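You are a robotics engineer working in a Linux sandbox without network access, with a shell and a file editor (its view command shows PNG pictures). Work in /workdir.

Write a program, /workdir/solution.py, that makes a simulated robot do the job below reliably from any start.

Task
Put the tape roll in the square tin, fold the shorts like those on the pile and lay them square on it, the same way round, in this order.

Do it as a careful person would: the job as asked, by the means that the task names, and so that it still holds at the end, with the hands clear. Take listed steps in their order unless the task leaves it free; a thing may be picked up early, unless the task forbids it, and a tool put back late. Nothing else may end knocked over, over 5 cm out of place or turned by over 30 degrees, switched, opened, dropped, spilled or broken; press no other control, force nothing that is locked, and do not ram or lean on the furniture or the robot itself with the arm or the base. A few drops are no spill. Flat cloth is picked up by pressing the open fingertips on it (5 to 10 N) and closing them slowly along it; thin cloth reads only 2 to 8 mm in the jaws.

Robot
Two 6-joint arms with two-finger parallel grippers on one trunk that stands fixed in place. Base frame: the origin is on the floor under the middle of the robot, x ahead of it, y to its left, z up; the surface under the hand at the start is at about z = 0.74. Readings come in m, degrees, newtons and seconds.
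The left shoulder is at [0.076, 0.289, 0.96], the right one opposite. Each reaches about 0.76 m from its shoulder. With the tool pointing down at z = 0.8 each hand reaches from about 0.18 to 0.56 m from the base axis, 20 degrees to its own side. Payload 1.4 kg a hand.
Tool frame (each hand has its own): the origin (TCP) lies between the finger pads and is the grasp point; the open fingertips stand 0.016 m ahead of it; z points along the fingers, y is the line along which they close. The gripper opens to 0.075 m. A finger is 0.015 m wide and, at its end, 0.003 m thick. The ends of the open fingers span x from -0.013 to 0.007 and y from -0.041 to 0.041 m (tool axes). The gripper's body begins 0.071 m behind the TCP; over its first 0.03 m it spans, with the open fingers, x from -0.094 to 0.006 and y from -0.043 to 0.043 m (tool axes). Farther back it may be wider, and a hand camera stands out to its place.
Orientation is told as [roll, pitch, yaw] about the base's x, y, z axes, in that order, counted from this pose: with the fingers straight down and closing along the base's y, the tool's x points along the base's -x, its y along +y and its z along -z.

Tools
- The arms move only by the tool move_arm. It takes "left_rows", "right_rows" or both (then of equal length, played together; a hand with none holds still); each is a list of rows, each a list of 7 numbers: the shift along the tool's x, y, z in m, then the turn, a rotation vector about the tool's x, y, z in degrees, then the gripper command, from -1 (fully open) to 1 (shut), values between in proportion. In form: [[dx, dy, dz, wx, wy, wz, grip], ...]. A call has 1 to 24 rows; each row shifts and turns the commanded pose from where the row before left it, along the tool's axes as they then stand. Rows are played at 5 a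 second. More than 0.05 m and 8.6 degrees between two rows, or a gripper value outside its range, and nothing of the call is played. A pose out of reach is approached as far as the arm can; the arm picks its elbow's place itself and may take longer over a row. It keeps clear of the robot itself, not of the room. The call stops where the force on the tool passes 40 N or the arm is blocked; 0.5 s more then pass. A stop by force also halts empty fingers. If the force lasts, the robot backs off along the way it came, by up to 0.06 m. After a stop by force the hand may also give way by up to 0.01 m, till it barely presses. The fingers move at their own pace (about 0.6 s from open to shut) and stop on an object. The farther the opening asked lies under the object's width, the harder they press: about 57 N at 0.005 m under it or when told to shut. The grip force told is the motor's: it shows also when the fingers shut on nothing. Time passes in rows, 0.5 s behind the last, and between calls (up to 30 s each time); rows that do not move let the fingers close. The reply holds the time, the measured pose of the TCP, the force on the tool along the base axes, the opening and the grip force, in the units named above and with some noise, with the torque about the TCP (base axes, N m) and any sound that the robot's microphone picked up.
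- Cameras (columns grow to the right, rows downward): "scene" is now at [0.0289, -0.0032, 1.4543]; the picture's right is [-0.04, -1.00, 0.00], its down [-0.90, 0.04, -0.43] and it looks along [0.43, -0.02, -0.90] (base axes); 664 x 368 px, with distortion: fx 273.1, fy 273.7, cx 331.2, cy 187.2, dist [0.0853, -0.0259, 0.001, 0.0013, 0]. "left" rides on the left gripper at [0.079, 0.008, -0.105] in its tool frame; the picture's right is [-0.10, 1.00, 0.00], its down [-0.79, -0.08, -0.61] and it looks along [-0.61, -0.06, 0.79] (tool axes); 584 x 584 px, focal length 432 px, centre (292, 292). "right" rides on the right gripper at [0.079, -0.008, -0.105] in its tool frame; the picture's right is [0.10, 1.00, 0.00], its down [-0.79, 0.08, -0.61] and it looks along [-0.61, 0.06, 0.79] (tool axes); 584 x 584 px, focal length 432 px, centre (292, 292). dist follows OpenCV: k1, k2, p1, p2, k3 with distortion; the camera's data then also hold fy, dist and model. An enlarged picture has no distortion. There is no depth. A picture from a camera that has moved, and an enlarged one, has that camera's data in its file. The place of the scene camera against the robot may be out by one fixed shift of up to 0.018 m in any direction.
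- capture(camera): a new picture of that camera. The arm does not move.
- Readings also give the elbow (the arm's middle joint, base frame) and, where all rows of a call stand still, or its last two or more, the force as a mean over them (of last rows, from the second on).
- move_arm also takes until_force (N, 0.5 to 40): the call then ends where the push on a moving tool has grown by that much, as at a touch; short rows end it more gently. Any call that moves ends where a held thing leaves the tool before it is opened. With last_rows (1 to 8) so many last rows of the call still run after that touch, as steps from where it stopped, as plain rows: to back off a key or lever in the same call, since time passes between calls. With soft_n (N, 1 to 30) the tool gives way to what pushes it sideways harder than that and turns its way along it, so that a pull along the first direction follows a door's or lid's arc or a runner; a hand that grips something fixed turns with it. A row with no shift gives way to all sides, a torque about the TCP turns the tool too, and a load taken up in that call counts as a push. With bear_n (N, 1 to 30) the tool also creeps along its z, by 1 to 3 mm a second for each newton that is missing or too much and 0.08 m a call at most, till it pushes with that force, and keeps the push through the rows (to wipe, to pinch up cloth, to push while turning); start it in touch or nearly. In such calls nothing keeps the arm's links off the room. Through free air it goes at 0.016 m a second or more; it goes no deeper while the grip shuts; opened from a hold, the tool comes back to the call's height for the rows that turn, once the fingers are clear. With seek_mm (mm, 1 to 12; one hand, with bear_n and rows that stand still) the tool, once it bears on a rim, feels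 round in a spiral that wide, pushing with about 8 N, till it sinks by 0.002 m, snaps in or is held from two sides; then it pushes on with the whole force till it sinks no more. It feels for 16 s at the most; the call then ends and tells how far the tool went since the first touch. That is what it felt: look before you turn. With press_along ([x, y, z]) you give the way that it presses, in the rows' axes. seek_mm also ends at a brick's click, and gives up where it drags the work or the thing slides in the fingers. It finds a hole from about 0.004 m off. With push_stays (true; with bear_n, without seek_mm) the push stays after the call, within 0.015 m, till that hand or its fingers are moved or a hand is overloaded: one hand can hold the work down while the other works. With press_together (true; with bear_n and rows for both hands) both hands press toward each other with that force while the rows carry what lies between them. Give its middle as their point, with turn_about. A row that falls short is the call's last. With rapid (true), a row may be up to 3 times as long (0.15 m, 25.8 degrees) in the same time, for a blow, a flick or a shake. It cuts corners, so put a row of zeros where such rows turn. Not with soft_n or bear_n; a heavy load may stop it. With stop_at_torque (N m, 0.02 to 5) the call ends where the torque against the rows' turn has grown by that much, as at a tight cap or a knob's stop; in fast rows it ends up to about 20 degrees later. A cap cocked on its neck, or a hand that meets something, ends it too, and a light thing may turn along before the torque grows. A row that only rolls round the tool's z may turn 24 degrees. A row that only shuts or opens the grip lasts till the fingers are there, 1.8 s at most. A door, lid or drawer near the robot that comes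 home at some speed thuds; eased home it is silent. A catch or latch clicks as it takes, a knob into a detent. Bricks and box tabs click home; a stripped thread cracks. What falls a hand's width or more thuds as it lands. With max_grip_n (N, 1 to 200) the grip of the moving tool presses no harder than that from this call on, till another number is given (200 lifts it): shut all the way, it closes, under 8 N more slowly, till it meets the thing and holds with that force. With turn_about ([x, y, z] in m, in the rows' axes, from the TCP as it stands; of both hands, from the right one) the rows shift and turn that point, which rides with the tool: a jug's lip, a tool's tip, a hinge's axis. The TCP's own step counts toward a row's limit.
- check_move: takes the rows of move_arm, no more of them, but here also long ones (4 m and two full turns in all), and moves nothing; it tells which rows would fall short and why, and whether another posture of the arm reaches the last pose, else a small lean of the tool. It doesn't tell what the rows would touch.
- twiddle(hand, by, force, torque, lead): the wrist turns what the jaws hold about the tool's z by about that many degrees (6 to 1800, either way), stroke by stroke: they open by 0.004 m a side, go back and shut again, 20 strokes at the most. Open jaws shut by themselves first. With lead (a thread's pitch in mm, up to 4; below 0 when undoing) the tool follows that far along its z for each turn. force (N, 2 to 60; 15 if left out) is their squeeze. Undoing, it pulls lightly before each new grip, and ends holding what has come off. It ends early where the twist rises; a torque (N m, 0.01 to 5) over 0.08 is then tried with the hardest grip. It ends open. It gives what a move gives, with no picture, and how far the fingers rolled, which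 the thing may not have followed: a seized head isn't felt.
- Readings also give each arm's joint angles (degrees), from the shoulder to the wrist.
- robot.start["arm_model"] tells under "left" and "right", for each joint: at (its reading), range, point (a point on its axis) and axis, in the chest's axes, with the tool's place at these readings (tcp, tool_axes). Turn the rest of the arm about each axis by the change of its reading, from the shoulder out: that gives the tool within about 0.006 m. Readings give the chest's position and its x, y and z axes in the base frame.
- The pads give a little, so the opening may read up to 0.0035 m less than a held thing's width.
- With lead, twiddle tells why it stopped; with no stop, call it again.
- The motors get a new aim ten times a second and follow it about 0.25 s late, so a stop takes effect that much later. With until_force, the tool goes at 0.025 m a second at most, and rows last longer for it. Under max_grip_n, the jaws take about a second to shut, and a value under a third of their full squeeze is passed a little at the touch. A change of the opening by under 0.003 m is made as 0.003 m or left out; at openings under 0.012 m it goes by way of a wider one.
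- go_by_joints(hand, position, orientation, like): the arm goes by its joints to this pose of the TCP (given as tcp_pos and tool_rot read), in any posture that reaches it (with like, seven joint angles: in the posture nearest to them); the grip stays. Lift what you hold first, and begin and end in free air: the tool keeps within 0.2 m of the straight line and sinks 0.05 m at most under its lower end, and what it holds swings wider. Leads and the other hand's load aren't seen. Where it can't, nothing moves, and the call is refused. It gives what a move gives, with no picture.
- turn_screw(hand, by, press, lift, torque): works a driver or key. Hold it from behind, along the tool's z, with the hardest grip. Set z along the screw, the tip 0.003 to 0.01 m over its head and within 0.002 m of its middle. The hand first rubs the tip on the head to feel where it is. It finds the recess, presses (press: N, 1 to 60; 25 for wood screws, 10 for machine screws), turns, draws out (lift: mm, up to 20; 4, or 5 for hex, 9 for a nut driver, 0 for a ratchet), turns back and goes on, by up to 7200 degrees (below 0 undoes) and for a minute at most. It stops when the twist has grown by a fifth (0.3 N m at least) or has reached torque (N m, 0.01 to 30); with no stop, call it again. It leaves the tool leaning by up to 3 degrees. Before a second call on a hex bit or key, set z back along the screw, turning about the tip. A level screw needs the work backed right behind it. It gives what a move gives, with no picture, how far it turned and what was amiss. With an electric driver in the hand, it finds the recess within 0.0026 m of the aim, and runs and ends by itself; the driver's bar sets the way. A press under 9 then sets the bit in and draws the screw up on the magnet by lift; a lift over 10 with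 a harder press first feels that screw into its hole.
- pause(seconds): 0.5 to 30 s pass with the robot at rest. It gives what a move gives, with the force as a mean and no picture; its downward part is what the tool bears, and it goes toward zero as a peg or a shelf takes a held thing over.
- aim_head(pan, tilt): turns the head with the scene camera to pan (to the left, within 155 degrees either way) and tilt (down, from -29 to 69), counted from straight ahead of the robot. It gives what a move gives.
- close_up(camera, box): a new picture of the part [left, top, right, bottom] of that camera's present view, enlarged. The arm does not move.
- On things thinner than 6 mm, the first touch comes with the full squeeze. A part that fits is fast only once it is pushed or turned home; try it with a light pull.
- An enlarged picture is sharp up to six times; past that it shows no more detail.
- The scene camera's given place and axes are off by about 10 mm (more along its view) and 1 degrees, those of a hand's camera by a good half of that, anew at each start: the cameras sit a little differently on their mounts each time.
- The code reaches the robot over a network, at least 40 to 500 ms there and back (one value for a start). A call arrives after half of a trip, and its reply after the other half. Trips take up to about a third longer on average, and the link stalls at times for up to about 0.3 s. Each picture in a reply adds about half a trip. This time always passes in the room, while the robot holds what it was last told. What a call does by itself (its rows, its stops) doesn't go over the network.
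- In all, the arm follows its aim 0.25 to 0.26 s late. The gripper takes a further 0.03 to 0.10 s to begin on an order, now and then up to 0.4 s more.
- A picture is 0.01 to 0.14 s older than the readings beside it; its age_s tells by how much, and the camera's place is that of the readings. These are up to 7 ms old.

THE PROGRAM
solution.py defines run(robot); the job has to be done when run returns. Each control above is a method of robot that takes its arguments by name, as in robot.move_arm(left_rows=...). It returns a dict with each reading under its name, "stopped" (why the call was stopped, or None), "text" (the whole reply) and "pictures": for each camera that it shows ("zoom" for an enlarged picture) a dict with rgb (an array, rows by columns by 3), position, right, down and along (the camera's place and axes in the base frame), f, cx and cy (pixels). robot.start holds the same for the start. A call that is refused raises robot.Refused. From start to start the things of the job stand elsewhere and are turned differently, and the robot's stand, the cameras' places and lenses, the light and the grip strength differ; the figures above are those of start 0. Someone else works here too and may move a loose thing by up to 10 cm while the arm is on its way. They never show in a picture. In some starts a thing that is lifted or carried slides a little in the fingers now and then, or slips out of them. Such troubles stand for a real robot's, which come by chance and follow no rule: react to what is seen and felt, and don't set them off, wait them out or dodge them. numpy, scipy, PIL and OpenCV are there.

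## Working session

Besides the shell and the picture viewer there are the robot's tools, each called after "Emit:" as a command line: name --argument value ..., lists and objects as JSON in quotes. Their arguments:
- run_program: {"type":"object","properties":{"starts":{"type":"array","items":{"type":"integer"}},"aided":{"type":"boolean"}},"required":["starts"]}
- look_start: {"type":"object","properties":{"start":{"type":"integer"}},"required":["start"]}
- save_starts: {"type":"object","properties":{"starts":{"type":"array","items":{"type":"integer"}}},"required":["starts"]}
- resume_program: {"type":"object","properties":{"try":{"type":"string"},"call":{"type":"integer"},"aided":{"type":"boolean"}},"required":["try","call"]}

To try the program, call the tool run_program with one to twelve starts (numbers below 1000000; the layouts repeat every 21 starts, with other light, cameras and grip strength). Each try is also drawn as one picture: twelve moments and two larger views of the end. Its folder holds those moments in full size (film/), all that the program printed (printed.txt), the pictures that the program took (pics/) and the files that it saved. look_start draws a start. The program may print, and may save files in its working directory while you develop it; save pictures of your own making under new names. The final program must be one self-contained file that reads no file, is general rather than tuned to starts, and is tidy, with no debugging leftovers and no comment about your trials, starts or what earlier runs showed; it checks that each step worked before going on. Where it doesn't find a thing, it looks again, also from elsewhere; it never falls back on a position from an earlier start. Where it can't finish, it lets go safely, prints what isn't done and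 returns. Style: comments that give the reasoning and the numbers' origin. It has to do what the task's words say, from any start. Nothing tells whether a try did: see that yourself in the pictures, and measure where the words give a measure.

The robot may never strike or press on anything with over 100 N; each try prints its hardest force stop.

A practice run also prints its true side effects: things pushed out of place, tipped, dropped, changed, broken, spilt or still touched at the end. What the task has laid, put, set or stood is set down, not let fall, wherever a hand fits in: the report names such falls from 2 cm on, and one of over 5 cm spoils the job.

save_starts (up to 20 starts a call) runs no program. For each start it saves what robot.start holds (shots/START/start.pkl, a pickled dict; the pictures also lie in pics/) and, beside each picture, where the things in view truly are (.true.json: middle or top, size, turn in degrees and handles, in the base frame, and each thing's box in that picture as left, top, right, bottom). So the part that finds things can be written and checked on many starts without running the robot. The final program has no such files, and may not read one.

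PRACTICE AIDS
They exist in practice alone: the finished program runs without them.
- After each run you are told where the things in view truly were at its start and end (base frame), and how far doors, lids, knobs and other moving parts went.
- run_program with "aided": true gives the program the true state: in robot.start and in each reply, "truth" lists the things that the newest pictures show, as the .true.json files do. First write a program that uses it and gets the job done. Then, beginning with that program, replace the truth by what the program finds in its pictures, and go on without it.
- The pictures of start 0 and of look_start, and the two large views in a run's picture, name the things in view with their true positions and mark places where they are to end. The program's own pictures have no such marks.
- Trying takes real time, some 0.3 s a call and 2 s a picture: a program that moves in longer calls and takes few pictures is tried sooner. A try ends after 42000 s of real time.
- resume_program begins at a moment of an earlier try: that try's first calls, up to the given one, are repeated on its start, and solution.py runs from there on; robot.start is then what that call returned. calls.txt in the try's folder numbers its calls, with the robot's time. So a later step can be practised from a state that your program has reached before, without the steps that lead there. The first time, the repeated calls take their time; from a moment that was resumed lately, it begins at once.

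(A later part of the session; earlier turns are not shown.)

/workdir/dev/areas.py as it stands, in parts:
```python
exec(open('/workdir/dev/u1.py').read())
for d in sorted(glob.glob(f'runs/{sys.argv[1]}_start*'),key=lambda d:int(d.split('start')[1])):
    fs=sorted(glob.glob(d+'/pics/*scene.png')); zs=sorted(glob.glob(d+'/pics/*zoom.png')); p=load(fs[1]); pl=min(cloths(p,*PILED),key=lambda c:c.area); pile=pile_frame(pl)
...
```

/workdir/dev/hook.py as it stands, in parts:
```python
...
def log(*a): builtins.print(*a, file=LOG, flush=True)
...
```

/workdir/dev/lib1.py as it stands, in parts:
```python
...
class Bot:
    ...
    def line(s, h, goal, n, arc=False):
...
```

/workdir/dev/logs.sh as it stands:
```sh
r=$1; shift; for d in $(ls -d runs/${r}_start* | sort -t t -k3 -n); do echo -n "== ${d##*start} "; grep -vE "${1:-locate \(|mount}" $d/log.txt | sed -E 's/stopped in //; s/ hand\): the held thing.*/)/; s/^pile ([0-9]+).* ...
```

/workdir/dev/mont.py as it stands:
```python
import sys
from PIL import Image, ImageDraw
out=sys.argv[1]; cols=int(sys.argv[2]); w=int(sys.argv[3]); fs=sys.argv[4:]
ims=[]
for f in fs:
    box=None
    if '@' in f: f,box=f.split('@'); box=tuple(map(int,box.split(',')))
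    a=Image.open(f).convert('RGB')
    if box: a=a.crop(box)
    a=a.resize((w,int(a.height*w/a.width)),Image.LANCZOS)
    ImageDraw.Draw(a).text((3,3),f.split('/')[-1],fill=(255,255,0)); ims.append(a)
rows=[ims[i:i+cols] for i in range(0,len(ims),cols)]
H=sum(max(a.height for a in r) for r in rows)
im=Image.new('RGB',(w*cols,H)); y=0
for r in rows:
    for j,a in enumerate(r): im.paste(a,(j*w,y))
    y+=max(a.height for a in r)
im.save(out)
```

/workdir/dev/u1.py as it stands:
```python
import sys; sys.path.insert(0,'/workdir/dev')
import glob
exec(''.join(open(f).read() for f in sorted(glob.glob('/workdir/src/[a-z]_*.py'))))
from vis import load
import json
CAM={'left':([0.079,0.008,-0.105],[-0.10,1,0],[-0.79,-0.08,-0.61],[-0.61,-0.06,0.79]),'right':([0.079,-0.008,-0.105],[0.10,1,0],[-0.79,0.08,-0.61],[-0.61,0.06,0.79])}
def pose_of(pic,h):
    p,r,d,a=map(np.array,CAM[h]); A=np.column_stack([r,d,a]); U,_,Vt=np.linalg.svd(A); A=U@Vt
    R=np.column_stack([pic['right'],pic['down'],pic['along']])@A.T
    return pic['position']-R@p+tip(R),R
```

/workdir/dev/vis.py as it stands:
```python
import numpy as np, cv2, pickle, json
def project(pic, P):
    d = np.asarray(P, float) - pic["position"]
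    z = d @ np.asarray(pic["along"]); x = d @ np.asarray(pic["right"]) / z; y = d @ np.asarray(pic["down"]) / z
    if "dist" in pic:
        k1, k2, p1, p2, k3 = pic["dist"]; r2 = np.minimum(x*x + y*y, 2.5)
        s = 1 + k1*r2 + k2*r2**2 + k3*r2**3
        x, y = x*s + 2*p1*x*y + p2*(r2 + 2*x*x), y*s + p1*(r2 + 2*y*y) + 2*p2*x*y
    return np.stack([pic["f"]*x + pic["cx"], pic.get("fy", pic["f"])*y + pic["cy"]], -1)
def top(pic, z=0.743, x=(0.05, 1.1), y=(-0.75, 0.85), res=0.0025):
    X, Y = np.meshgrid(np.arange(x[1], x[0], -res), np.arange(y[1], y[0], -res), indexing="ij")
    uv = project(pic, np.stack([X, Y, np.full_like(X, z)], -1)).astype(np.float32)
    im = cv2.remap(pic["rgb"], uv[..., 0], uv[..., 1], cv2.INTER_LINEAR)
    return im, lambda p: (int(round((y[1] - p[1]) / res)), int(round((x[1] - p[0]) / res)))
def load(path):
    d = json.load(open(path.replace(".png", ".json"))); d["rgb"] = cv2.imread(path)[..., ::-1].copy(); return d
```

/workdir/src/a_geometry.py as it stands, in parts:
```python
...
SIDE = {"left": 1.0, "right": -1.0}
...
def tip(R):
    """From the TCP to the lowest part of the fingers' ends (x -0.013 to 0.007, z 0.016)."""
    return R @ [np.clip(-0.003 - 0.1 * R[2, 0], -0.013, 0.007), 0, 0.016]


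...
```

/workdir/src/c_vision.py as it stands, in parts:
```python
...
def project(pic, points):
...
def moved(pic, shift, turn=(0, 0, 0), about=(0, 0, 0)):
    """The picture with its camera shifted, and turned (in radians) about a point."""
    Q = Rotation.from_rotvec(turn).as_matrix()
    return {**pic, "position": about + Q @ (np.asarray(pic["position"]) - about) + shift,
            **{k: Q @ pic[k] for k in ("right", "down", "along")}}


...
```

Emit:
run_program --starts '[130,131,132,133,135,136,137,138,139,140,143,144]' --aided true

```text
start 130: the program ran to its end; ended at 154 s after 87 calls; force stops 0; side effects: none; picture: runs/022_start130/film.png
truly, at the start (base frame, m): tape roll middle [0.391, -0.119, 0.749], turned 75.0 degrees; tin top [0.367, -0.285, 0.744], turned -93.0 degrees; blue work shorts middle [0.524, 0.266, 0.743], its own corners (two of the hem, then the upper outer ends) [[0.306, 0.597, 0.747], [0.267, -0.036, 0.746], [0.753, 0.053, 0.747], [0.777, 0.446, 0.751]], the middle of its top edge [0.766, 0.251, 0.742], 100% lying open; square tin middle [0.367, -0.285, 0.755], turned -93.0 degrees; folded work shorts middle [0.665, -0.221, 0.764], turned -102.0 degrees; folded work shorts middle [0.658, -0.224, 0.748], turned -104.0 degrees
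truly, at the end (base frame, m): tape roll middle [0.368, -0.3, 0.753], turned 86.0 degrees; tin top [0.367, -0.285, 0.744], turned -93.0 degrees; blue work shorts middle [0.645, -0.194, 0.782], its own corners (two of the hem, then the upper outer ends) [[0.691, -0.352, 0.773], [0.709, -0.366, 0.781], [0.788, -0.281, 0.777], [0.763, -0.283, 0.791]], the middle of its top edge [0.813, -0.1, 0.797], 30% lying open

start 131: the program ran to its end; ended at 141 s after 98 calls; force stops 0; side effects: none; picture: runs/022_start131/film.png
truly, at the start (base frame, m): tape roll middle [0.34, -0.171, 0.749], turned -3.0 degrees; tin top [0.303, -0.283, 0.744], turned -93.0 degrees; blue work shorts middle [0.451, 0.271, 0.743], its own corners (two of the hem, then the upper outer ends) [[0.228, 0.599, 0.747], [0.199, -0.035, 0.746], [0.683, 0.062, 0.747], [0.701, 0.454, 0.751]], the middle of its top edge [0.693, 0.26, 0.742], 100% lying open; square tin middle [0.303, -0.283, 0.755], turned -93.0 degrees; folded work shorts middle [0.58, -0.226, 0.764], turned -104.0 degrees; folded work shorts middle [0.576, -0.228, 0.748], turned -107.0 degrees
truly, at the end (base frame, m): tape roll middle [0.3, -0.288, 0.753], turned -33.0 degrees; tin top [0.303, -0.283, 0.744], turned -93.0 degrees; blue work shorts middle [0.567, -0.2, 0.782], its own corners (two of the hem, then the upper outer ends) [[0.601, -0.379, 0.774], [0.609, -0.391, 0.784], [0.713, -0.281, 0.776], [0.676, -0.293, 0.786]], the middle of its top edge [0.734, -0.109, 0.799], 32% lying open; front end shield middle [0.378, -0.837, 0.754], turned -93.0 degrees; square tin middle [0.303, -0.283, 0.755], turned -93.0 degrees

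start 132: the program ran to its end; ended at 232 s after 167 calls; force stops 0; side effects: none; picture: runs/022_start132/film.png
truly, at the start (base frame, m): tape roll middle [0.341, -0.273, 0.749], turned 86.0 degrees; tin top [0.435, -0.395, 0.744], turned -88.0 degrees; blue work shorts middle [0.534, 0.17, 0.743], its own corners (two of the hem, then the upper outer ends) [[0.283, 0.477, 0.747], [0.31, -0.157, 0.746], [0.784, -0.018, 0.747], [0.767, 0.375, 0.751]], the middle of its top edge [0.776, 0.18, 0.742], 100% lying open; square tin middle [0.435, -0.395, 0.755], turned -88.0 degrees; folded work shorts middle [0.683, -0.323, 0.764], turned -74.0 degrees; folded work shorts middle [0.68, -0.328, 0.748], turned -77.0 degrees
truly, at the end (base frame, m): tape roll middle [0.438, -0.394, 0.753], turned 81.0 degrees; tin top [0.435, -0.395, 0.744], turned -88.0 degrees; blue work shorts middle [0.649, -0.303, 0.782], its own corners (two of the hem, then the upper outer ends) [[0.706, -0.39, 0.773], [0.769, -0.43, 0.774], [0.821, -0.284, 0.776], [0.798, -0.289, 0.791]], the middle of its top edge [0.736, -0.125, 0.801], 31% lying open; square tin middle [0.435, -0.395, 0.755], turned -88.0 degrees

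start 133: the program ran to its end; ended at 162 s after 103 calls; force stops 0; side effects: none; picture: runs/022_start133/film.png
truly, at the start (base frame, m): tape roll middle [0.437, -0.116, 0.749], turned -74.0 degrees; blue work shorts middle [0.512, 0.333, 0.743], its own corners (two of the hem, then the upper outer ends) [[0.22, 0.602, 0.747], [0.334, -0.022, 0.746], [0.785, 0.181, 0.747], [0.713, 0.568, 0.751]], the middle of its top edge [0.749, 0.376, 0.742], 100% lying open; square tin middle [0.491, -0.24, 0.755], turned -80.0 degrees; folded work shorts middle [0.726, -0.134, 0.764], turned -79.0 degrees
truly, at the end (base frame, m): tape roll middle [0.495, -0.259, 0.753], turned -91.0 degrees; tin top [0.491, -0.24, 0.744], turned -80.0 degrees; blue work shorts middle [0.686, -0.116, 0.781], its own corners (two of the hem, then the upper outer ends) [[0.738, -0.23, 0.773], [0.781, -0.266, 0.773], [0.866, -0.129, 0.777], [0.841, -0.15, 0.785]], the middle of its top edge [0.819, 0.034, 0.802], 32% lying open

start 135: the program ran to its end; ended at 183 s after 126 calls; force stops 0; side effects: none; picture: runs/022_start135/film.png
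truly, at the start (base frame, m): tape roll middle [0.24, -0.218, 0.749], turned -34.0 degrees; tin top [0.25, -0.324, 0.744], turned -3.0 degrees; blue work shorts middle [0.425, 0.165, 0.743], its own corners (two of the hem, then the upper outer ends) [[0.2, 0.491, 0.747], [0.174, -0.143, 0.746], [0.658, -0.043, 0.747], [0.673, 0.35, 0.751]], the middle of its top edge [0.666, 0.155, 0.742], 100% lying open; square tin middle [0.25, -0.324, 0.755], turned -3.0 degrees; folded work shorts middle [0.508, -0.34, 0.764], turned -79.0 degrees; folded work shorts middle [0.504, -0.345, 0.748], turned -81.0 degrees
truly, at the end (base frame, m): tape roll middle [0.247, -0.328, 0.753], turned -81.0 degrees; tin top [0.247, -0.324, 0.744], turned -2.0 degrees; blue work shorts middle [0.485, -0.327, 0.781], its own corners (two of the hem, then the upper outer ends) [[0.585, -0.474, 0.756], [0.6, -0.488, 0.762], [0.637, -0.335, 0.75], [0.626, -0.354, 0.777]], the middle of its top edge [0.595, -0.177, 0.798], 31% lying open; square tin middle [0.247, -0.324, 0.755], turned -2.0 degrees
Not done: fold the shorts across and lay them square on the pile. Reason: the shorts stand out past the pile by 5 cm

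start 136: the program ran to its end; ended at 163 s after 97 calls; force stops 0; side effects: none; picture: runs/022_start136/film.png
truly, at the start (base frame, m): tape roll middle [0.368, -0.15, 0.749], turned -148.0 degrees; tin top [0.363, -0.29, 0.744], turned -92.0 degrees; blue work shorts middle [0.509, 0.264, 0.743], its own corners (two of the hem, then the upper outer ends) [[0.284, 0.591, 0.747], [0.258, -0.043, 0.746], [0.742, 0.056, 0.747], [0.757, 0.449, 0.751]], the middle of its top edge [0.75, 0.254, 0.742], 100% lying open; square tin middle [0.363, -0.29, 0.755], turned -92.0 degrees; folded work shorts middle [0.617, -0.246, 0.764], turned -84.0 degrees; folded work shorts middle [0.612, -0.254, 0.748], turned -86.0 degrees
truly, at the end (base frame, m): tape roll middle [0.364, -0.304, 0.753], turned -140.0 degrees; tin top [0.363, -0.29, 0.744], turned -92.0 degrees; blue work shorts middle [0.594, -0.228, 0.781], its own corners (two of the hem, then the upper outer ends) [[0.673, -0.376, 0.773], [0.696, -0.381, 0.779], [0.765, -0.256, 0.778], [0.742, -0.261, 0.793]], the middle of its top edge [0.721, -0.072, 0.791], 31% lying open

start 137: the program ran to its end; ended at 148 s after 95 calls; force stops 0; side effects: none; picture: runs/022_start137/film.png
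truly, at the start (base frame, m): tape roll middle [0.395, -0.055, 0.749], turned 36.0 degrees; tin top [0.382, -0.251, 0.744], turned -89.0 degrees; blue work shorts middle [0.493, 0.312, 0.743], its own corners (two of the hem, then the upper outer ends) [[0.248, 0.623, 0.747], [0.262, -0.011, 0.746], [0.739, 0.119, 0.747], [0.73, 0.512, 0.751]], the middle of its top edge [0.735, 0.317, 0.742], 100% lying open; square tin middle [0.382, -0.251, 0.755], turned -89.0 degrees; folded work shorts middle [0.623, -0.182, 0.764], turned -78.0 degrees; folded work shorts middle [0.62, -0.189, 0.748], turned -81.0 degrees
truly, at the end (base frame, m): tape roll middle [0.382, -0.261, 0.753], turned 29.0 degrees; tin top [0.382, -0.251, 0.744], turned -89.0 degrees; blue work shorts middle [0.601, -0.169, 0.78], its own corners (two of the hem, then the upper outer ends) [[0.698, -0.334, 0.771], [0.706, -0.311, 0.78], [0.775, -0.16, 0.775], [0.752, -0.213, 0.781]], the middle of its top edge [0.722, -0.021, 0.797], 33% lying open

start 138: the program ran to its end; ended at 166 s after 92 calls; force stops 0; side effects: none; picture: runs/022_start138/film.png
truly, at the start (base frame, m): tape roll middle [0.346, -0.155, 0.749], turned 104.0 degrees; tin top [0.469, -0.322, 0.744], turned -85.0 degrees; blue work shorts middle [0.543, 0.247, 0.743], its own corners (two of the hem, then the upper outer ends) [[0.278, 0.542, 0.747], [0.334, -0.09, 0.746], [0.801, 0.07, 0.747], [0.766, 0.462, 0.751]], the middle of its top edge [0.784, 0.268, 0.742], 100% lying open; square tin middle [0.469, -0.322, 0.755], turned -85.0 degrees; folded work shorts middle [0.734, -0.231, 0.764], turned -105.0 degrees; folded work shorts middle [0.735, -0.228, 0.748], turned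 -108.0 degrees
truly, at the end (base frame, m): tape roll middle [0.472, -0.313, 0.753], turned 37.0 degrees; tin top [0.469, -0.322, 0.744], turned -85.0 degrees; blue work shorts middle [0.709, -0.205, 0.786], its own corners (two of the hem, then the upper outer ends) [[0.707, -0.343, 0.773], [0.74, -0.37, 0.774], [0.828, -0.316, 0.775], [0.823, -0.314, 0.79]], the middle of its top edge [0.9, -0.139, 0.786], 30% lying open

start 139: the program ran to its end; ended at 190 s after 106 calls; force stops 0; side effects: none; picture: runs/022_start139/film.png
truly, at the start (base frame, m): tape roll middle [0.353, -0.149, 0.749], turned -175.0 degrees; tin top [0.352, -0.365, 0.744], turned -85.0 degrees; blue work shorts middle [0.431, 0.203, 0.743], its own corners (two of the hem, then the upper outer ends) [[0.169, 0.501, 0.747], [0.219, -0.132, 0.746], [0.688, 0.024, 0.747], [0.656, 0.416, 0.751]], the middle of its top edge [0.672, 0.222, 0.742], 100% lying open; square tin middle [0.352, -0.365, 0.755], turned -85.0 degrees; folded work shorts middle [0.61, -0.281, 0.764], turned -69.0 degrees; folded work shorts middle [0.605, -0.285, 0.748], turned -72.0 degrees
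truly, at the end (base frame, m): tape roll middle [0.35, -0.378, 0.753], turned 146.0 degrees; tin top [0.355, -0.366, 0.744], turned -86.0 degrees; blue work shorts middle [0.601, -0.245, 0.78], its own corners (two of the hem, then the upper outer ends) [[0.726, -0.399, 0.774], [0.751, -0.365, 0.779], [0.752, -0.169, 0.764], [0.747, -0.211, 0.776]], the middle of its top edge [0.638, -0.054, 0.765], 32% lying open; square tin middle [0.355, -0.366, 0.755], turned -86.0 degrees
Not done: fold the shorts across and lay them square on the pile. Reason: the shorts stand out past the pile by 3 cm

start 140: the program ran to its end; ended at 164 s after 99 calls; force stops 0; side effects: none; picture: runs/022_start140/film.png
truly, at the start (base frame, m): tape roll middle [0.359, -0.195, 0.749], turned -102.0 degrees; tin top [0.397, -0.326, 0.744], turned -90.0 degrees; blue work shorts middle [0.52, 0.234, 0.743], its own corners (two of the hem, then the upper outer ends) [[0.282, 0.551, 0.747], [0.282, -0.083, 0.746], [0.762, 0.035, 0.747], [0.761, 0.428, 0.751]], the middle of its top edge [0.762, 0.234, 0.742], 100% lying open; square tin middle [0.397, -0.326, 0.755], turned -90.0 degrees; folded work shorts middle [0.636, -0.265, 0.764], turned -80.0 degrees; folded work shorts middle [0.633, -0.272, 0.748], turned -82.0 degrees
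truly, at the end (base frame, m): tape roll middle [0.396, -0.333, 0.753], turned -111.0 degrees; tin top [0.397, -0.326, 0.744], turned -90.0 degrees; blue work shorts middle [0.594, -0.259, 0.783], its own corners (two of the hem, then the upper outer ends) [[0.693, -0.412, 0.772], [0.71, -0.427, 0.775], [0.758, -0.253, 0.777], [0.722, -0.299, 0.784]], the middle of its top edge [0.695, -0.114, 0.807], 31% lying open; square tin middle [0.397, -0.326, 0.755], turned -90.0 degrees
Not done: fold the shorts across and lay them square on the pile. Reason: the shorts stand out past the pile by 3 cm

start 143: the program ran to its end; ended at 147 s after 97 calls; force stops 0; side effects: none; picture: runs/022_start143/film.png
truly, at the start (base frame, m): tape roll middle [0.328, -0.203, 0.749], turned -157.0 degrees; tin top [0.268, -0.323, 0.744], turned -99.0 degrees; blue work shorts middle [0.478, 0.21, 0.743], its own corners (two of the hem, then the upper outer ends) [[0.293, 0.561, 0.747], [0.193, -0.065, 0.746], [0.685, -0.023, 0.747], [0.747, 0.365, 0.751]], the middle of its top edge [0.717, 0.172, 0.742], 100% lying open; square tin middle [0.268, -0.323, 0.755], turned -99.0 degrees; folded work shorts middle [0.573, -0.285, 0.764], turned -89.0 degrees; folded work shorts middle [0.569, -0.292, 0.748], turned -92.0 degrees
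truly, at the end (base frame, m): tape roll middle [0.275, -0.337, 0.753], turned -173.0 degrees; tin top [0.268, -0.323, 0.744], turned -99.0 degrees; blue work shorts middle [0.547, -0.277, 0.78], its own corners (two of the hem, then the upper outer ends) [[0.604, -0.45, 0.768], [0.614, -0.445, 0.78], [0.711, -0.329, 0.774], [0.675, -0.356, 0.781]], the middle of its top edge [0.703, -0.165, 0.798], 32% lying open; square tin middle [0.268, -0.323, 0.755], turned -99.0 degrees; front end shield middle [0.281, -0.882, 0.754], turned -99.0 degrees

start 144: the program ran to its end; ended at 175 s after 95 calls; force stops 0; side effects: none; picture: runs/022_start144/film.png
truly, at the start (base frame, m): tape roll middle [0.376, -0.219, 0.749], turned -78.0 degrees; tin top [0.332, -0.359, 0.744], turned -91.0 degrees; blue work shorts middle [0.466, 0.198, 0.743], its own corners (two of the hem, then the upper outer ends) [[0.235, 0.52, 0.747], [0.222, -0.114, 0.746], [0.704, -0.005, 0.747], [0.711, 0.388, 0.751]], the middle of its top edge [0.708, 0.193, 0.742], 100% lying open; square tin middle [0.332, -0.359, 0.755], turned -91.0 degrees; folded work shorts middle [0.629, -0.282, 0.764], turned -83.0 degrees; folded work shorts middle [0.625, -0.29, 0.748], turned -85.0 degrees
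truly, at the end (base frame, m): tape roll middle [0.328, -0.364, 0.753], turned -64.0 degrees; tin top [0.332, -0.359, 0.744], turned -91.0 degrees; blue work shorts middle [0.613, -0.271, 0.781], its own corners (two of the hem, then the upper outer ends) [[0.697, -0.43, 0.774], [0.716, -0.422, 0.781], [0.778, -0.293, 0.775], [0.758, -0.302, 0.787]], the middle of its top edge [0.733, -0.118, 0.799], 32% lying open; square tin middle [0.332, -0.359, 0.755], turned -91.0 degrees
```

```bash
cd /workdir && bash dev/logs.sh 022 "locate \(|mount|pick|place|sight|withdraw [0-9]*$" | sed -E 's/ top [0-9. ]+ w \([0-9,]*\)//g; s/stop [0-9.]+ row [0-9]+ \((l|r)[a-z]*\)\|/s\1/g'; python dev/piles.py 022 -1 4 0.0013
```

```text
== 130 L4| pinch l w=2.3 d=(5,-4,1)
folded HL(0.1,-29.9,2.1) HR(0.3,-31.8,0.2) WR(47.9,-19.5,0.5) WL(46.7,-18.4,1.6) N(47.5,-0.3,1.7)| sl pinch l w=7.8 d=(-3,-5,8) r w=6.7 d=(-5,2,-2)| lifted (71,64)
landed (141,-65) (69,62)| covers True
mid HL(21.3,-27.9,3.1) HR(23.4,-29.0,3.7) WR(29.7,-19.3,2.6) WL(27.3,-19.8,5.1) N(28.8,-1.3,5.8)
end HL(18.4,-27.8,3.3) HR(20.5,-28.8,4.1) WR(26.5,-18.9,3.7) WL(24.1,-19.6,5.1) N(25.4,-0.7,5.7)|
== 131 L5| pinch l w=2.4 d=(3,-6,3)
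folded HL(-0.3,-30.7,1.8) HR(0.2,-31.8,0.2) WR(48.0,-19.6,0.5) WL(46.8,-19.4,1.7) N(47.5,-0.9,2.2)| sr sl pinch l w=6.8 d=(-2,-5,3) r w=8.4 d=(-5,1,-6)| lifted (68,84)
landed (167,-77) (64,84)| covers True
mid HL(21.4,-29.5,2.0) HR(22.9,-30.5,2.7) WR(29.9,-17.3,1.7) WL(27.1,-19.4,4.5) N(28.1,-0.3,5.8)
end HL(18.7,-29.6,3.4) HR(19.8,-30.6,4.4) WR(27.2,-17.4,3.6) WL(23.9,-19.4,4.6) N(25.0,-0.2,5.9)|
== 132 L6| pinch l w=3.8 d=(1,-9,4)
folded HL(1.0,-32.0,1.9) HR(0.1,-31.8,0.2) WR(48.0,-19.7,0.4) WL(47.7,-18.5,1.5) N(47.7,-0.3,1.8)| locate None| locate None| sl pinch l w=4.8 d=(6,-6,5) r w=7.9 d=(-2,2,3)| pinch l w=7.4 d=(5,-3,4)| lifted (72,77)
landed (101,-44) (70,46)| covers True
mid HL(14.4,-21.1,3.3) HR(20.2,-25.8,3.3) WR(30.5,-13.2,2.0) WL(28.5,-13.1,4.8) N(26.0,4.6,5.0)
end HL(13.5,-21.9,3.3) HR(18.5,-27.5,3.4) WR(27.5,-14.8,3.6) WL(25.1,-14.7,5.1) N(23.5,2.8,6.1)|
== 133 L7| sl pinch l w=2.9 d=(1,-9,-2)
folded HL(0.3,-32.4,1.9) HR(0.2,-31.8,0.2) WR(47.9,-19.4,0.5) WL(46.4,-18.0,1.4) N(46.9,-1.1,3.1)| pinch l w=4.8 d=(8,-2,-2) r w=4.8 d=(1,6,1)| sl sl sl pinch l w=8.6 d=(1,-6,-3) r w=7.0 d=(-8,4,-4)| lifted (86,70)
landed (168,-77) (74,67)| covers True
mid HL(15.3,-24.3,3.3) HR(18.7,-28.7,3.2) WR(30.0,-17.1,2.3) WL(27.1,-18.7,4.4) N(28.9,-0.5,6.1)
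end HL(12.2,-24.3,3.3) HR(15.7,-28.6,3.3) WR(26.7,-16.8,3.7) WL(23.8,-18.4,4.5) N(25.1,0.1,6.2)|
== 135 L9| pinch l w=1.9 d=(4,7,4)
folded HL(0.0,-32.8,1.6) HR(0.3,-31.8,0.1) WR(47.9,-19.4,0.4) WL(46.6,-19.6,1.1) N(47.2,-1.4,2.6)| pinch l w=4.4 d=(12,-7,4) r w=8.2 d=(-2,3,-1)| sl sl pinch l w=7.1 d=(-0,-10,3)| lifted (70,80)
landed (224,-86) (70,63)| covers False
mid HL(21.7,-28.5,0.1) HR(23.5,-30.1,1.5) WR(29.6,-16.7,0.3) WL(28.1,-17.8,2.2) N(28.5,0.2,2.9)
landed (224,-86) (66,61)| covers False
mid HL(21.6,-29.1,0.1) HR(23.2,-30.3,0.9) WR(29.5,-16.7,0.3) WL(28.0,-18.1,2.2) N(28.5,-0.0,2.7)
landed (224,-86) (66,61)| covers True
mid HL(21.7,-29.0,0.1) HR(23.3,-30.1,0.7) WR(29.6,-16.5,0.3) WL(28.0,-17.9,2.0) N(28.5,0.2,2.6)
end HL(18.4,-29.7,1.6) HR(19.6,-31.3,2.2) WR(26.2,-17.0,1.0) WL(24.7,-18.7,3.7) N(25.1,-0.7,5.8)| withdraw 183 the shorts stand out past the pile by 5 cm|
== 136 L10| pinch l w=2.0 d=(-1,1,-1)
folded HL(0.2,-29.9,2.6) HR(0.2,-31.8,0.2) WR(47.8,-19.4,0.6) WL(47.0,-18.1,1.6) N(47.4,-0.1,1.5)| sl pinch l w=4.7 d=(3,-5,2) r w=7.8 d=(-4,2,-4)| pinch l w=7.0 d=(2,-2,0)| lifted (66,74)
landed (169,-64) (66,62)| covers True
mid HL(20.0,-28.9,2.9) HR(22.4,-29.8,3.5) WR(30.4,-18.2,1.2) WL(28.8,-18.6,4.5) N(29.2,0.3,4.9)
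end HL(17.2,-28.8,3.3) HR(19.4,-29.6,3.9) WR(27.7,-18.0,3.8) WL(25.4,-18.2,5.3) N(25.5,0.8,5.1)|
== 137 L11| pinch l w=6.4 d=(-0,-7,-1)
folded HL(-0.9,-32.5,1.8) HR(0.1,-31.8,0.2) WR(48.0,-19.6,0.4) WL(46.2,-21.4,0.6) N(47.3,-2.7,2.9)| sr pinch l w=7.0 d=(7,-3,3) r w=6.1 d=(2,3,-1)| lifted (68,60)
landed (191,-77) (64,58)| covers True
mid HL(20.2,-31.1,2.9) HR(21.5,-29.3,3.6) WR(31.1,-15.9,0.5) WL(28.4,-20.5,2.9) N(30.2,-1.4,5.0)| PLAY failed 141.5 None [(left hand out of reach, approached as far as the arm can, "row 1 (row 1: the arm cant take that pose from this posture; short by 0.0 m and 3.0 degrees)")]
end HL(17.4,-31.4,3.1) HR(18.6,-29.3,4.0) WR(28.6,-16.0,3.5) WL(25.2,-20.7,4.1) N(26.3,-1.3,5.7)|
== 138 L12| sl sl pinch l w=2.8 d=(3,-8,4)
folded HL(0.8,-33.2,1.6) HR(0.1,-31.8,0.2) WR(47.9,-19.6,0.6) WL(46.4,-15.9,1.4) N(46.9,-1.1,3.3)| sl pinch l w=6.6 d=(4,-2,-0) r w=4.5 d=(-0,1,-2)| pinch r w=7.0 d=(-1,1,-3)| lifted (63,69)
landed (77,-46) (48,69)| covers True
mid HL(13.2,-26.8,3.3) HR(17.1,-28.5,3.3) WR(24.2,-21.2,3.5) WL(25.3,-20.3,4.9) N(27.3,-2.2,3.7)
end HL(13.2,-26.9,3.3) HR(17.1,-28.7,3.4) WR(24.2,-21.2,3.5) WL(23.6,-21.1,5.0) N(26.5,-2.2,4.6)|
== 139 L13| sl pinch l w=5.8 d=(1,-3,5)
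folded HL(-0.4,-32.6,1.8) HR(0.1,-31.8,0.2) WR(48.1,-19.7,0.3) WL(46.9,-20.6,0.8) N(47.5,-2.2,2.7)| sl sl pinch l w=7.0 d=(8,-6,4) r w=1.9 d=(15,12,7)| pinch r w=7.9 d=(-5,5,2)| lifted (65,50)
landed (161,-76) (42,48)| covers True
mid HL(22.2,-28.5,0.6) HR(26.5,-27.0,1.5) WR(33.3,-9.1,0.2) WL(31.4,-12.5,1.4) N(27.3,6.2,2.5)
end HL(20.0,-30.0,3.4) HR(23.6,-27.7,3.9) WR(30.5,-9.4,2.4) WL(28.6,-13.1,3.6) N(23.9,5.4,2.5)| withdraw 190 the shorts stand out past the pile by 3 cm|
== 140 L14| pinch l w=1.9 d=(0,3,-1)
folded HL(-0.4,-32.4,1.6) HR(0.3,-31.8,0.1) WR(48.0,-19.3,0.4) WL(46.5,-20.5,0.8) N(47.2,-2.0,2.8)| pinch l w=4.5 d=(7,-5,3) r w=3.5 d=(3,5,2)| pinch l w=8.0 d=(4,-6,0) r w=7.0 d=(-3,3,-0)| lifted (75,69)
landed (171,-88) (78,67)| covers True
mid HL(19.5,-30.8,2.2) HR(21.1,-32.8,2.2) WR(29.3,-16.7,3.2) WL(25.0,-20.5,4.6) N(25.5,-2.3,7.4)
end HL(16.2,-30.8,3.2) HR(17.6,-32.6,3.5) WR(25.4,-16.4,3.7) WL(21.1,-20.2,4.4) N(21.8,-1.6,6.7)| withdraw 164 the shorts stand out past the pile by 3 cm|
== 143 L17| pinch l w=3.2 d=(-3,-9,-0)
folded HL(0.8,-31.5,2.5) HR(0.2,-31.8,0.3) WR(48.1,-19.7,0.5) WL(47.0,-17.4,1.3) N(47.3,-0.7,2.4)| sr sr sl pinch l w=6.8 d=(-2,-4,4) r w=4.3 d=(-2,5,0)| pinch r w=7.2 d=(-2,-2,-3)| lifted (68,68)
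landed (197,-59) (65,65)| covers True
mid HL(18.7,-31.3,2.0) HR(19.8,-31.2,3.1) WR(29.2,-19.8,0.5) WL(26.1,-22.6,3.2) N(29.9,-3.7,3.9)
end HL(15.9,-31.6,2.8) HR(16.9,-31.1,4.0) WR(26.8,-19.7,3.4) WL(23.1,-22.3,4.1) N(26.3,-3.3,5.8)|
== 144 L18| pinch l w=3.5 d=(1,-6,4)
folded HL(0.2,-32.6,1.7) HR(0.2,-31.8,0.1) WR(47.8,-19.5,0.4) WL(46.8,-19.6,1.2) N(47.3,-1.4,2.5)| sr pinch l w=9.0 d=(0,-3,-0) r w=5.9 d=(0,4,2)| lifted (77,57)
landed (146,-95) (59,57)| covers True
mid HL(20.2,-30.6,2.0) HR(22.3,-30.5,2.4) WR(30.0,-18.8,0.6) WL(28.9,-19.4,3.5) N(29.5,-1.3,5.5)
end HL(17.7,-30.5,3.4) HR(19.6,-30.0,4.1) WR(27.5,-18.0,3.5) WL(25.4,-18.7,4.7) N(25.4,-0.1,5.9)|
```

View /workdir/m0.png

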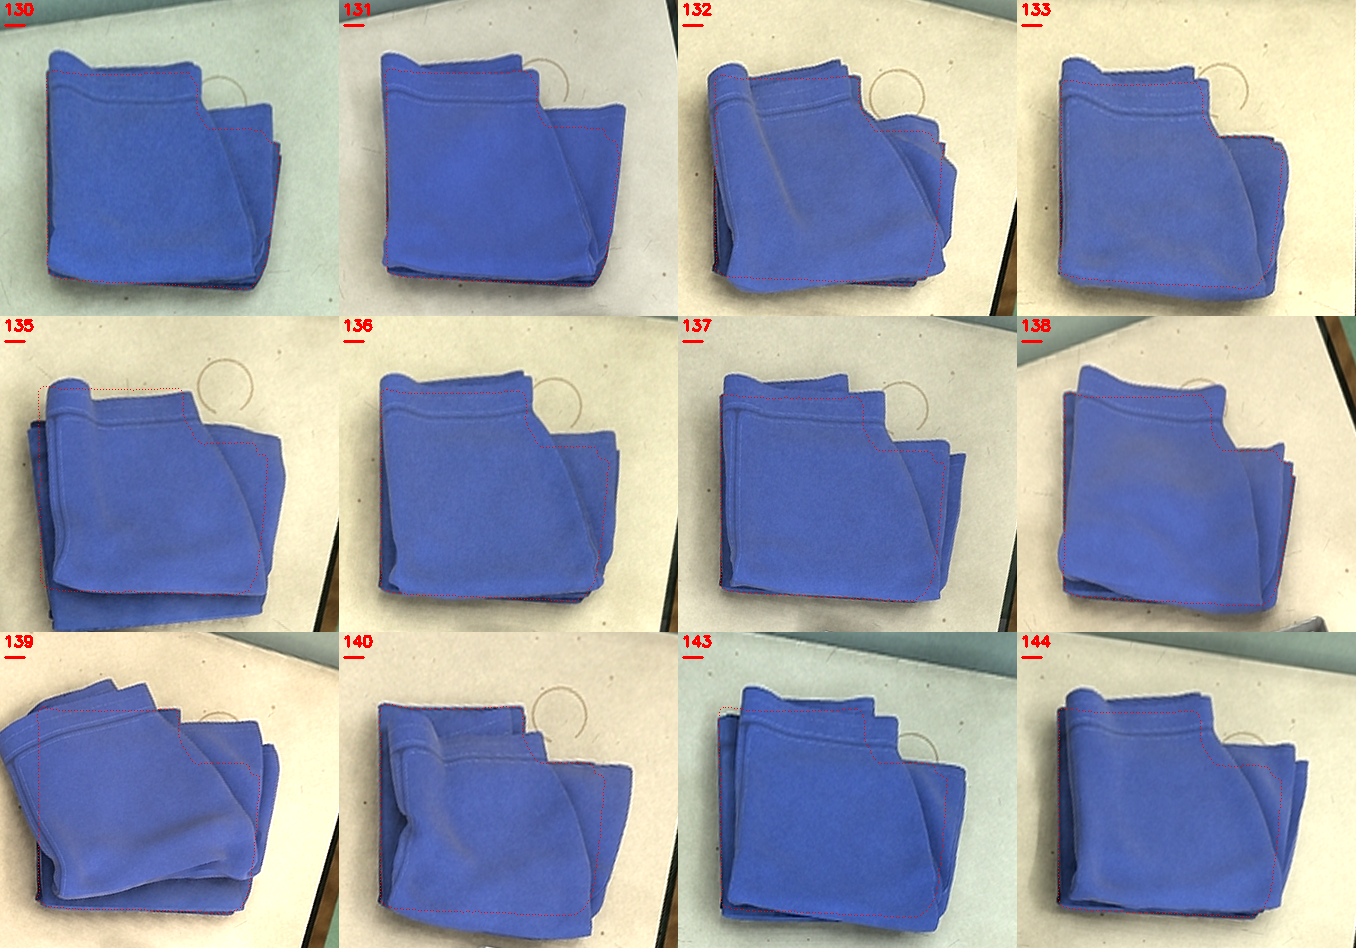

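```bash
cd /workdir && for s in 132 139 140; do echo == $s; sed -n '/^folded/,$p' runs/022_start$s/log.txt | grep -vE "^(folded|mid|end)" | cut -c1-200 | tr -s ' '; done; python dev/mont.py m0.png 6 250 $(for s in 130 132 135 139 140 143; do ls runs/022_start$s/pics/*left.png | tail -1; done; for s in 130 132 135 139 140 143; do ls runs/022_start$s/pics/*right.png | tail -1; done); python dev/mont.py m1.png 3 500 $(for s in 130 132 135 139 140 143; do ls runs/022_start$s/pics/*zoom.png | tail -2 | head -1; done)
```

```text
== 132
 locate (1,-25,16)
 locate (-3,25,-1)
 locate None
 locate (-7,25,2)
 locate (-5,6,18)
 locate None
 locate (-4,11,18)
 sight l(3,-8,-28)(5,3,-0) r(4,-26,-12)(-1,1,2)
 locate (-1,-7,2)
 locate (-5,13,-2)
 locate (-4,14,-2)
 sight l(-0,7,-7)(-0,6,-0) r(2,-13,-4)(2,0,0)
 stop 183.8 stopped in row 4 (left hand): the held thing left the tool; the comman
 pinch l w=4.8 d=(6,-6,5) r=[-2 -1 0] F=[ -1 1 19 -1 -37 3] r w=7.9 d=(-2,2,3) r=[1 0 0] F=[ 3 0 22 -10 55 18]
 pinch l w=7.4 d=(5,-3,4) r=[-1 -1 0] F=[ -3 1 23 -13 4 -12]
 lifted (72,77)
landed (101,-44) (70,46)
 covers True
== 139
 locate (19,20,-6)
 locate (-19,39,-19)
 locate (13,19,-4)
 locate (-24,37,-15)
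 sight l(-15,-16,-4)(-3,1,-0) r(18,-42,-5)(2,-1,-3)
 locate (-1,1,1)
 locate (-1,-23,-6)
 locate (4,-27,-7)
 sight l(-1,-1,-2)(-2,2,-1) r(-6,26,2)(3,-3,-1)
 stop 133.9 stopped in row 4 (left hand): the held thing left the tool; the comman
 stop 136.4 stopped in row 5 (left hand): the held thing left the tool; the comman
 pinch l w=7.0 d=(8,-6,4) r=[-1 -1 0] F=[ -5 2 21 11 -66 6] r w=1.9 d=(15,12,7) r=[ 3 -3 1] F=[ -3 -3 26 -15 -41 -17]
 pinch r w=7.9 d=(-5,5,2) r=[1 1 1] F=[ -4 -3 34 -15 -47 -26]
 lifted (65,50)
landed (161,-76) (42,48)
 covers True
 withdraw 190 the shorts stand out past the pile by 3 cm
== 140
 locate (6,27,-10)
 locate (-6,31,-2)
 locate (4,26,-9)
 locate (-9,33,1)
 sight l(-6,-25,2)(-2,-1,-0) r(6,-34,-7)(-0,1,-3)
 locate (-12,1,-2)
 locate (-4,10,-3)
 sight l(10,-0,-1)(-1,1,-3) r(1,-10,-2)(-1,0,-3)
 pinch l w=4.5 d=(7,-5,3) r=[-1 -1 0] F=[ 0 0 17 2 -41 9] r w=3.5 d=(3,5,2) r=[2 0 0] F=[-1 -1 22 -1 4 10]
 pinch l w=8.0 d=(4,-6,0) r=[-2 -1 0] F=[-2 0 22 -1 -6 7] r w=7.0 d=(-3,3,-0) r=[2 1 0] F=[ 0 -2 25 -4 28 13]
 lifted (75,69)
landed (171,-88) (78,67)
 covers True
 withdraw 164 the shorts stand out past the pile by 3 cm
```

View /workdir/m0.png

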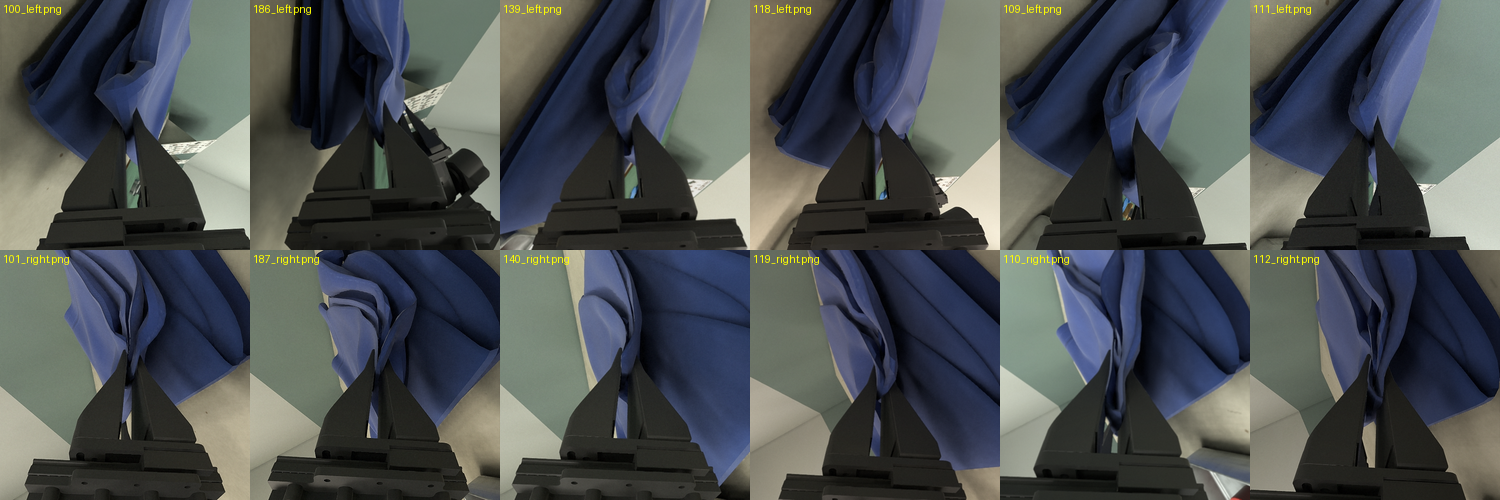

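View /workdir/m1.png

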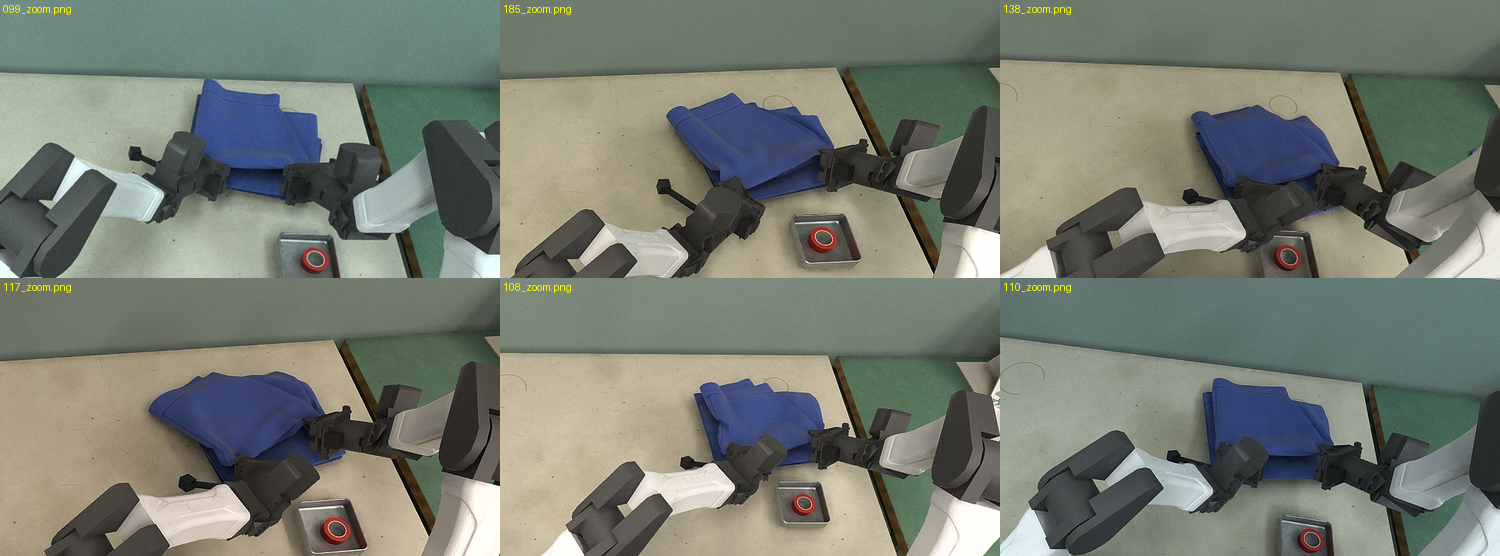

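```bash
cd /workdir && cat dev/loc.py; ls runs/022_start139/pics | grep png | tail -22 | tr '\n' ' '; echo; ls runs/022_start132/pics | grep png | tail -22 | tr '\n' ' '
```

```text
"""loc.py dir:pic ... : replays locate and draws the scene outlines into the hand pictures"""
exec(open('/workdir/dev/u1.py').read())
import os
def case(d,n):
    f=glob.glob(f'{d}/pics/{int(n):03d}_*.png')[0]; h=f.split('_')[-1][:-4]; pic=load(f); p,R=pose_of(pic,h)
    m=[l for l in open(d+'/log.txt') if 'mount' in l][0]; m=np.array(eval(eval(m.split('mount')[1])[h[0]]))/1000
    pic=moved(pic,R@m); pic['free']=free_view(pic,p,R,OPEN)
    sc=load([s for s in sorted(glob.glob(d+'/pics/*scene.png')) if s<f][-1])
    low=max(cloths(sc,*FLAT),key=lambda c:c.area)
    g=(low if low.area>0.2 else max(cloths(sc,*HALVED),key=lambda c:c.area),min(cloths(sc,*PILED),key=lambda c:c.area))
    f=shorts_frame(max(cloths(load(sorted(glob.glob(d+'/pics/*scene.png'))[1]),*FLAT),key=lambda c:c.area))
    return pic,p,R,(with_hems(g[0],f),g[1])
src=open('src/c_vision.py').read(); exec(re.sub(r'    return \(wrist \+.*','    return np.r_[wrist+shift+Q@(point-wrist)-point,turn],(round(fitting,2),*np.int32(doubt*1000+.5)),rim,abs(distance(fit.x, rim) * weight) < 1.5',src[src.index('def locate'):]).replace('def locate','def locate2'))
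def draw(arg):
    d,n=arg.split(':'); pic,p,R,g=case('runs/'+d.replace('s','_start'),n); r=locate2(pic,p,R,g); im=np.uint8(255*(pic['rgb']/255)**0.7); txt=arg+' None'
    if r is not None:
        e,fit,rim,ok=r; txt=' '.join(map(str,(arg,(e*[1000,1000,1000,57,57,57]).round().astype(int),'tx',round(e[3:]@R[:,0]*57,1),*fit,len(rim)))); cam=moved(pic,e[:3],e[3:],p)
        for c in g:
            for z in c.levels:
                o=c.outline+z*Z; o=o[(o-cam['position'])@cam['along']>0.03]
                for q in project(cam,o): cv2.circle(im,tuple(np.int32(np.clip(q,-9,999))),1,(255,255,0))
        for q,k in zip(rim,ok): cv2.circle(im,tuple(map(int,q)),2,(0,255,0) if k else (255,0,0),-1)
    cv2.putText(im,arg,(3,20),0,0.7,(255,0,0),2); return txt,cv2.resize(im,(380,380),interpolation=cv2.INTER_AREA)
if __name__=='__main__':
    from multiprocessing import Pool
    args=[]
    for a in sys.argv[1:]:
        args+=[a] if ':' in a else [f"{a}:{int(f.split('/')[-1][:3])}" for f in sorted(glob.glob('runs/'+a.replace('s','_start')+'/pics/*_[lr]*.png'))[4:]]
    out=Pool(4).map(draw,args); print('\n'.join(t for t,_ in out)); ims=[i for _,i in out][:16]
    while len(ims)%4: ims.append(ims[0]*0)
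    cv2.imwrite('m0.png',np.vstack([np.hstack(ims[i:i+4]) for i in range(0,len(ims),4)])[...,::-1])
034_right.png 043_scene.png 044_scene.png 048_left.png 051_left.png 055_left.png 069_scene.png 070_zoom.png 071_scene.png 075_left.png 076_right.png 079_left.png 080_right.png 085_left.png 086_right.png 090_right.png 116_scene.png 117_zoom.png 118_left.png 119_right.png 125_zoom.png 126_scene.png 
112_left.png 116_left.png 119_left.png 130_scene.png 131_zoom.png 132_scene.png 135_left.png 136_right.png 140_left.png 141_right.png 144_left.png 147_left.png 151_left.png 155_left.png 156_right.png 160_right.png 184_scene.png 185_zoom.png 186_left.png 187_right.png 192_zoom.png 193_scene.png 
```

```bash
cd /workdir && ls runs/022_start140/pics | grep png | tail -14 | tr '\n' ' '; sed -i 's/(380,380)/(370,370)/' dev/loc.py; a=$(ls runs/022_start140/pics | grep -E "(left|right).png" | tail -6 | head -2 | cut -c1-3 | sed 's/^0*/022s140:/'); python dev/loc.py 022s139:79 022s139:80 $a 022s132:135 022s132:140 022s132:151 022s132:141; grep mount runs/022_start{132,139,140}/log.txt
```

```text
065_zoom.png 066_scene.png 070_left.png 071_right.png 074_left.png 075_right.png 080_left.png 081_right.png 107_scene.png 108_zoom.png 109_left.png 110_right.png 116_zoom.png 117_scene.png 022s139:79 [13 20 -3  4  0  0] tx 0.2 1.0 3 3 1 162
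022s139:80 [-23  30 -12   2   5   3] tx -3.6 0.86 3 2 1 174
022s140:74 [ 4 27 -9  2  2  1] tx 1.7 1.0 3 2 1 119
022s140:75 [-7 33  0  1  0  2] tx -0.4 1.0 3 2 1 150
022s132:135 [-6 13 17 -5 -2  0] tx -4.4 0.85 2 2 1 144
022s132:140 [-5  4 18  3 -7 -1] tx -3.7 0.68 2 2 1 176
022s132:151 [ 0 13 20 -5 -2 -1] tx -3.9 0.88 2 1 1 184
022s132:141 [ 1 28 -2  2  0 -1] tx 0.6 1.0 2 2 1 242
runs/022_start132/log.txt:  mount {'l': '(-1,1,-4)', 'r': '(-0,-2,-3)'}
runs/022_start139/log.txt:  mount {'l': '(2,2,-2)', 'r': '(9,-5,-1)'}
runs/022_start140/log.txt:  mount {'l': '(-2,2,9)', 'r': '(-5,7,4)'}
```

View /workdir/m0.png

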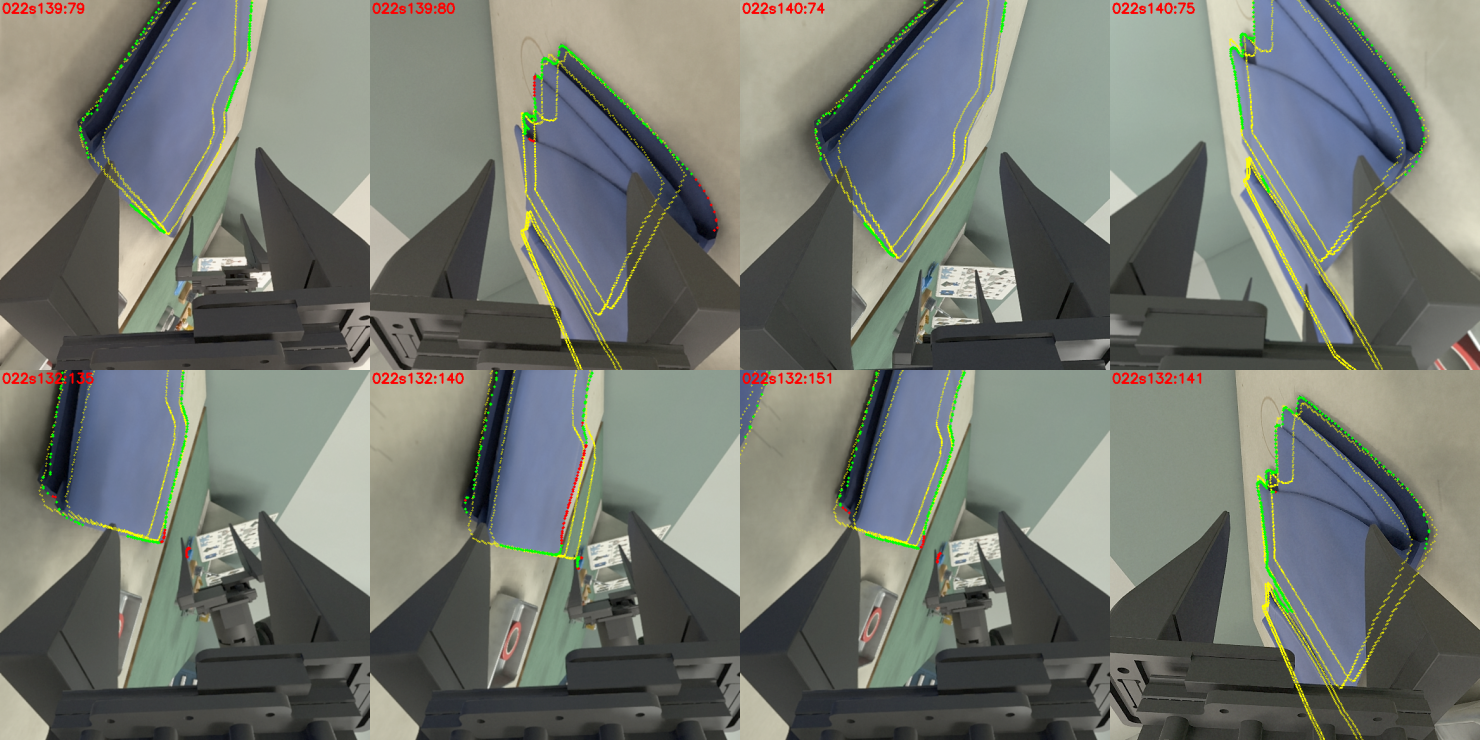

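```bash
cd /workdir && cat > dev/gap.py <<'EOF'
exec(open('/workdir/dev/u1.py').read())
rows=[]
for h in SIDE:
  ims=[]
  for d in sorted(glob.glob(f'runs/{sys.argv[1]}_start*'),key=lambda d:int(d.split('start')[1])):
    pic=load(sorted(glob.glob(d+f'/pics/*{h}.png'))[int(sys.argv[2])]); p,R=pose_of(pic,h)
    m=[l for l in open(d+'/log.txt') if 'mount' in l][0]; m=np.array(eval(eval(m.split('mount')[1])[h[0]]))/1000; pic=moved(pic,R@m)
    Y,Zz=np.meshgrid(np.arange(-0.015,0.015,0.00025),np.arange(0.03,-0.04,-0.00025))
    W=p-tip(R)+np.stack([0*Y+0.007,Y,Zz],-1)@R.T
    im=cv2.remap(pic['rgb'],np.float32(project(pic,W)),None,cv2.INTER_LINEAR); im=np.uint8(255*(im/255)**0.6)
    for k in range(5): cv2.line(im,(0,56+40*k),(8,56+40*k),(255,0,0),1)
    cv2.putText(im,d[-3:]+h[0],(3,14),0,0.5,(255,0,0),1); ims.append(im)
  rows.append(np.hstack(ims))
cv2.imwrite('m0.png',np.vstack(rows)[...,::-1])
EOF
python dev/gap.py 022 -1
```

```text
(no output)
```

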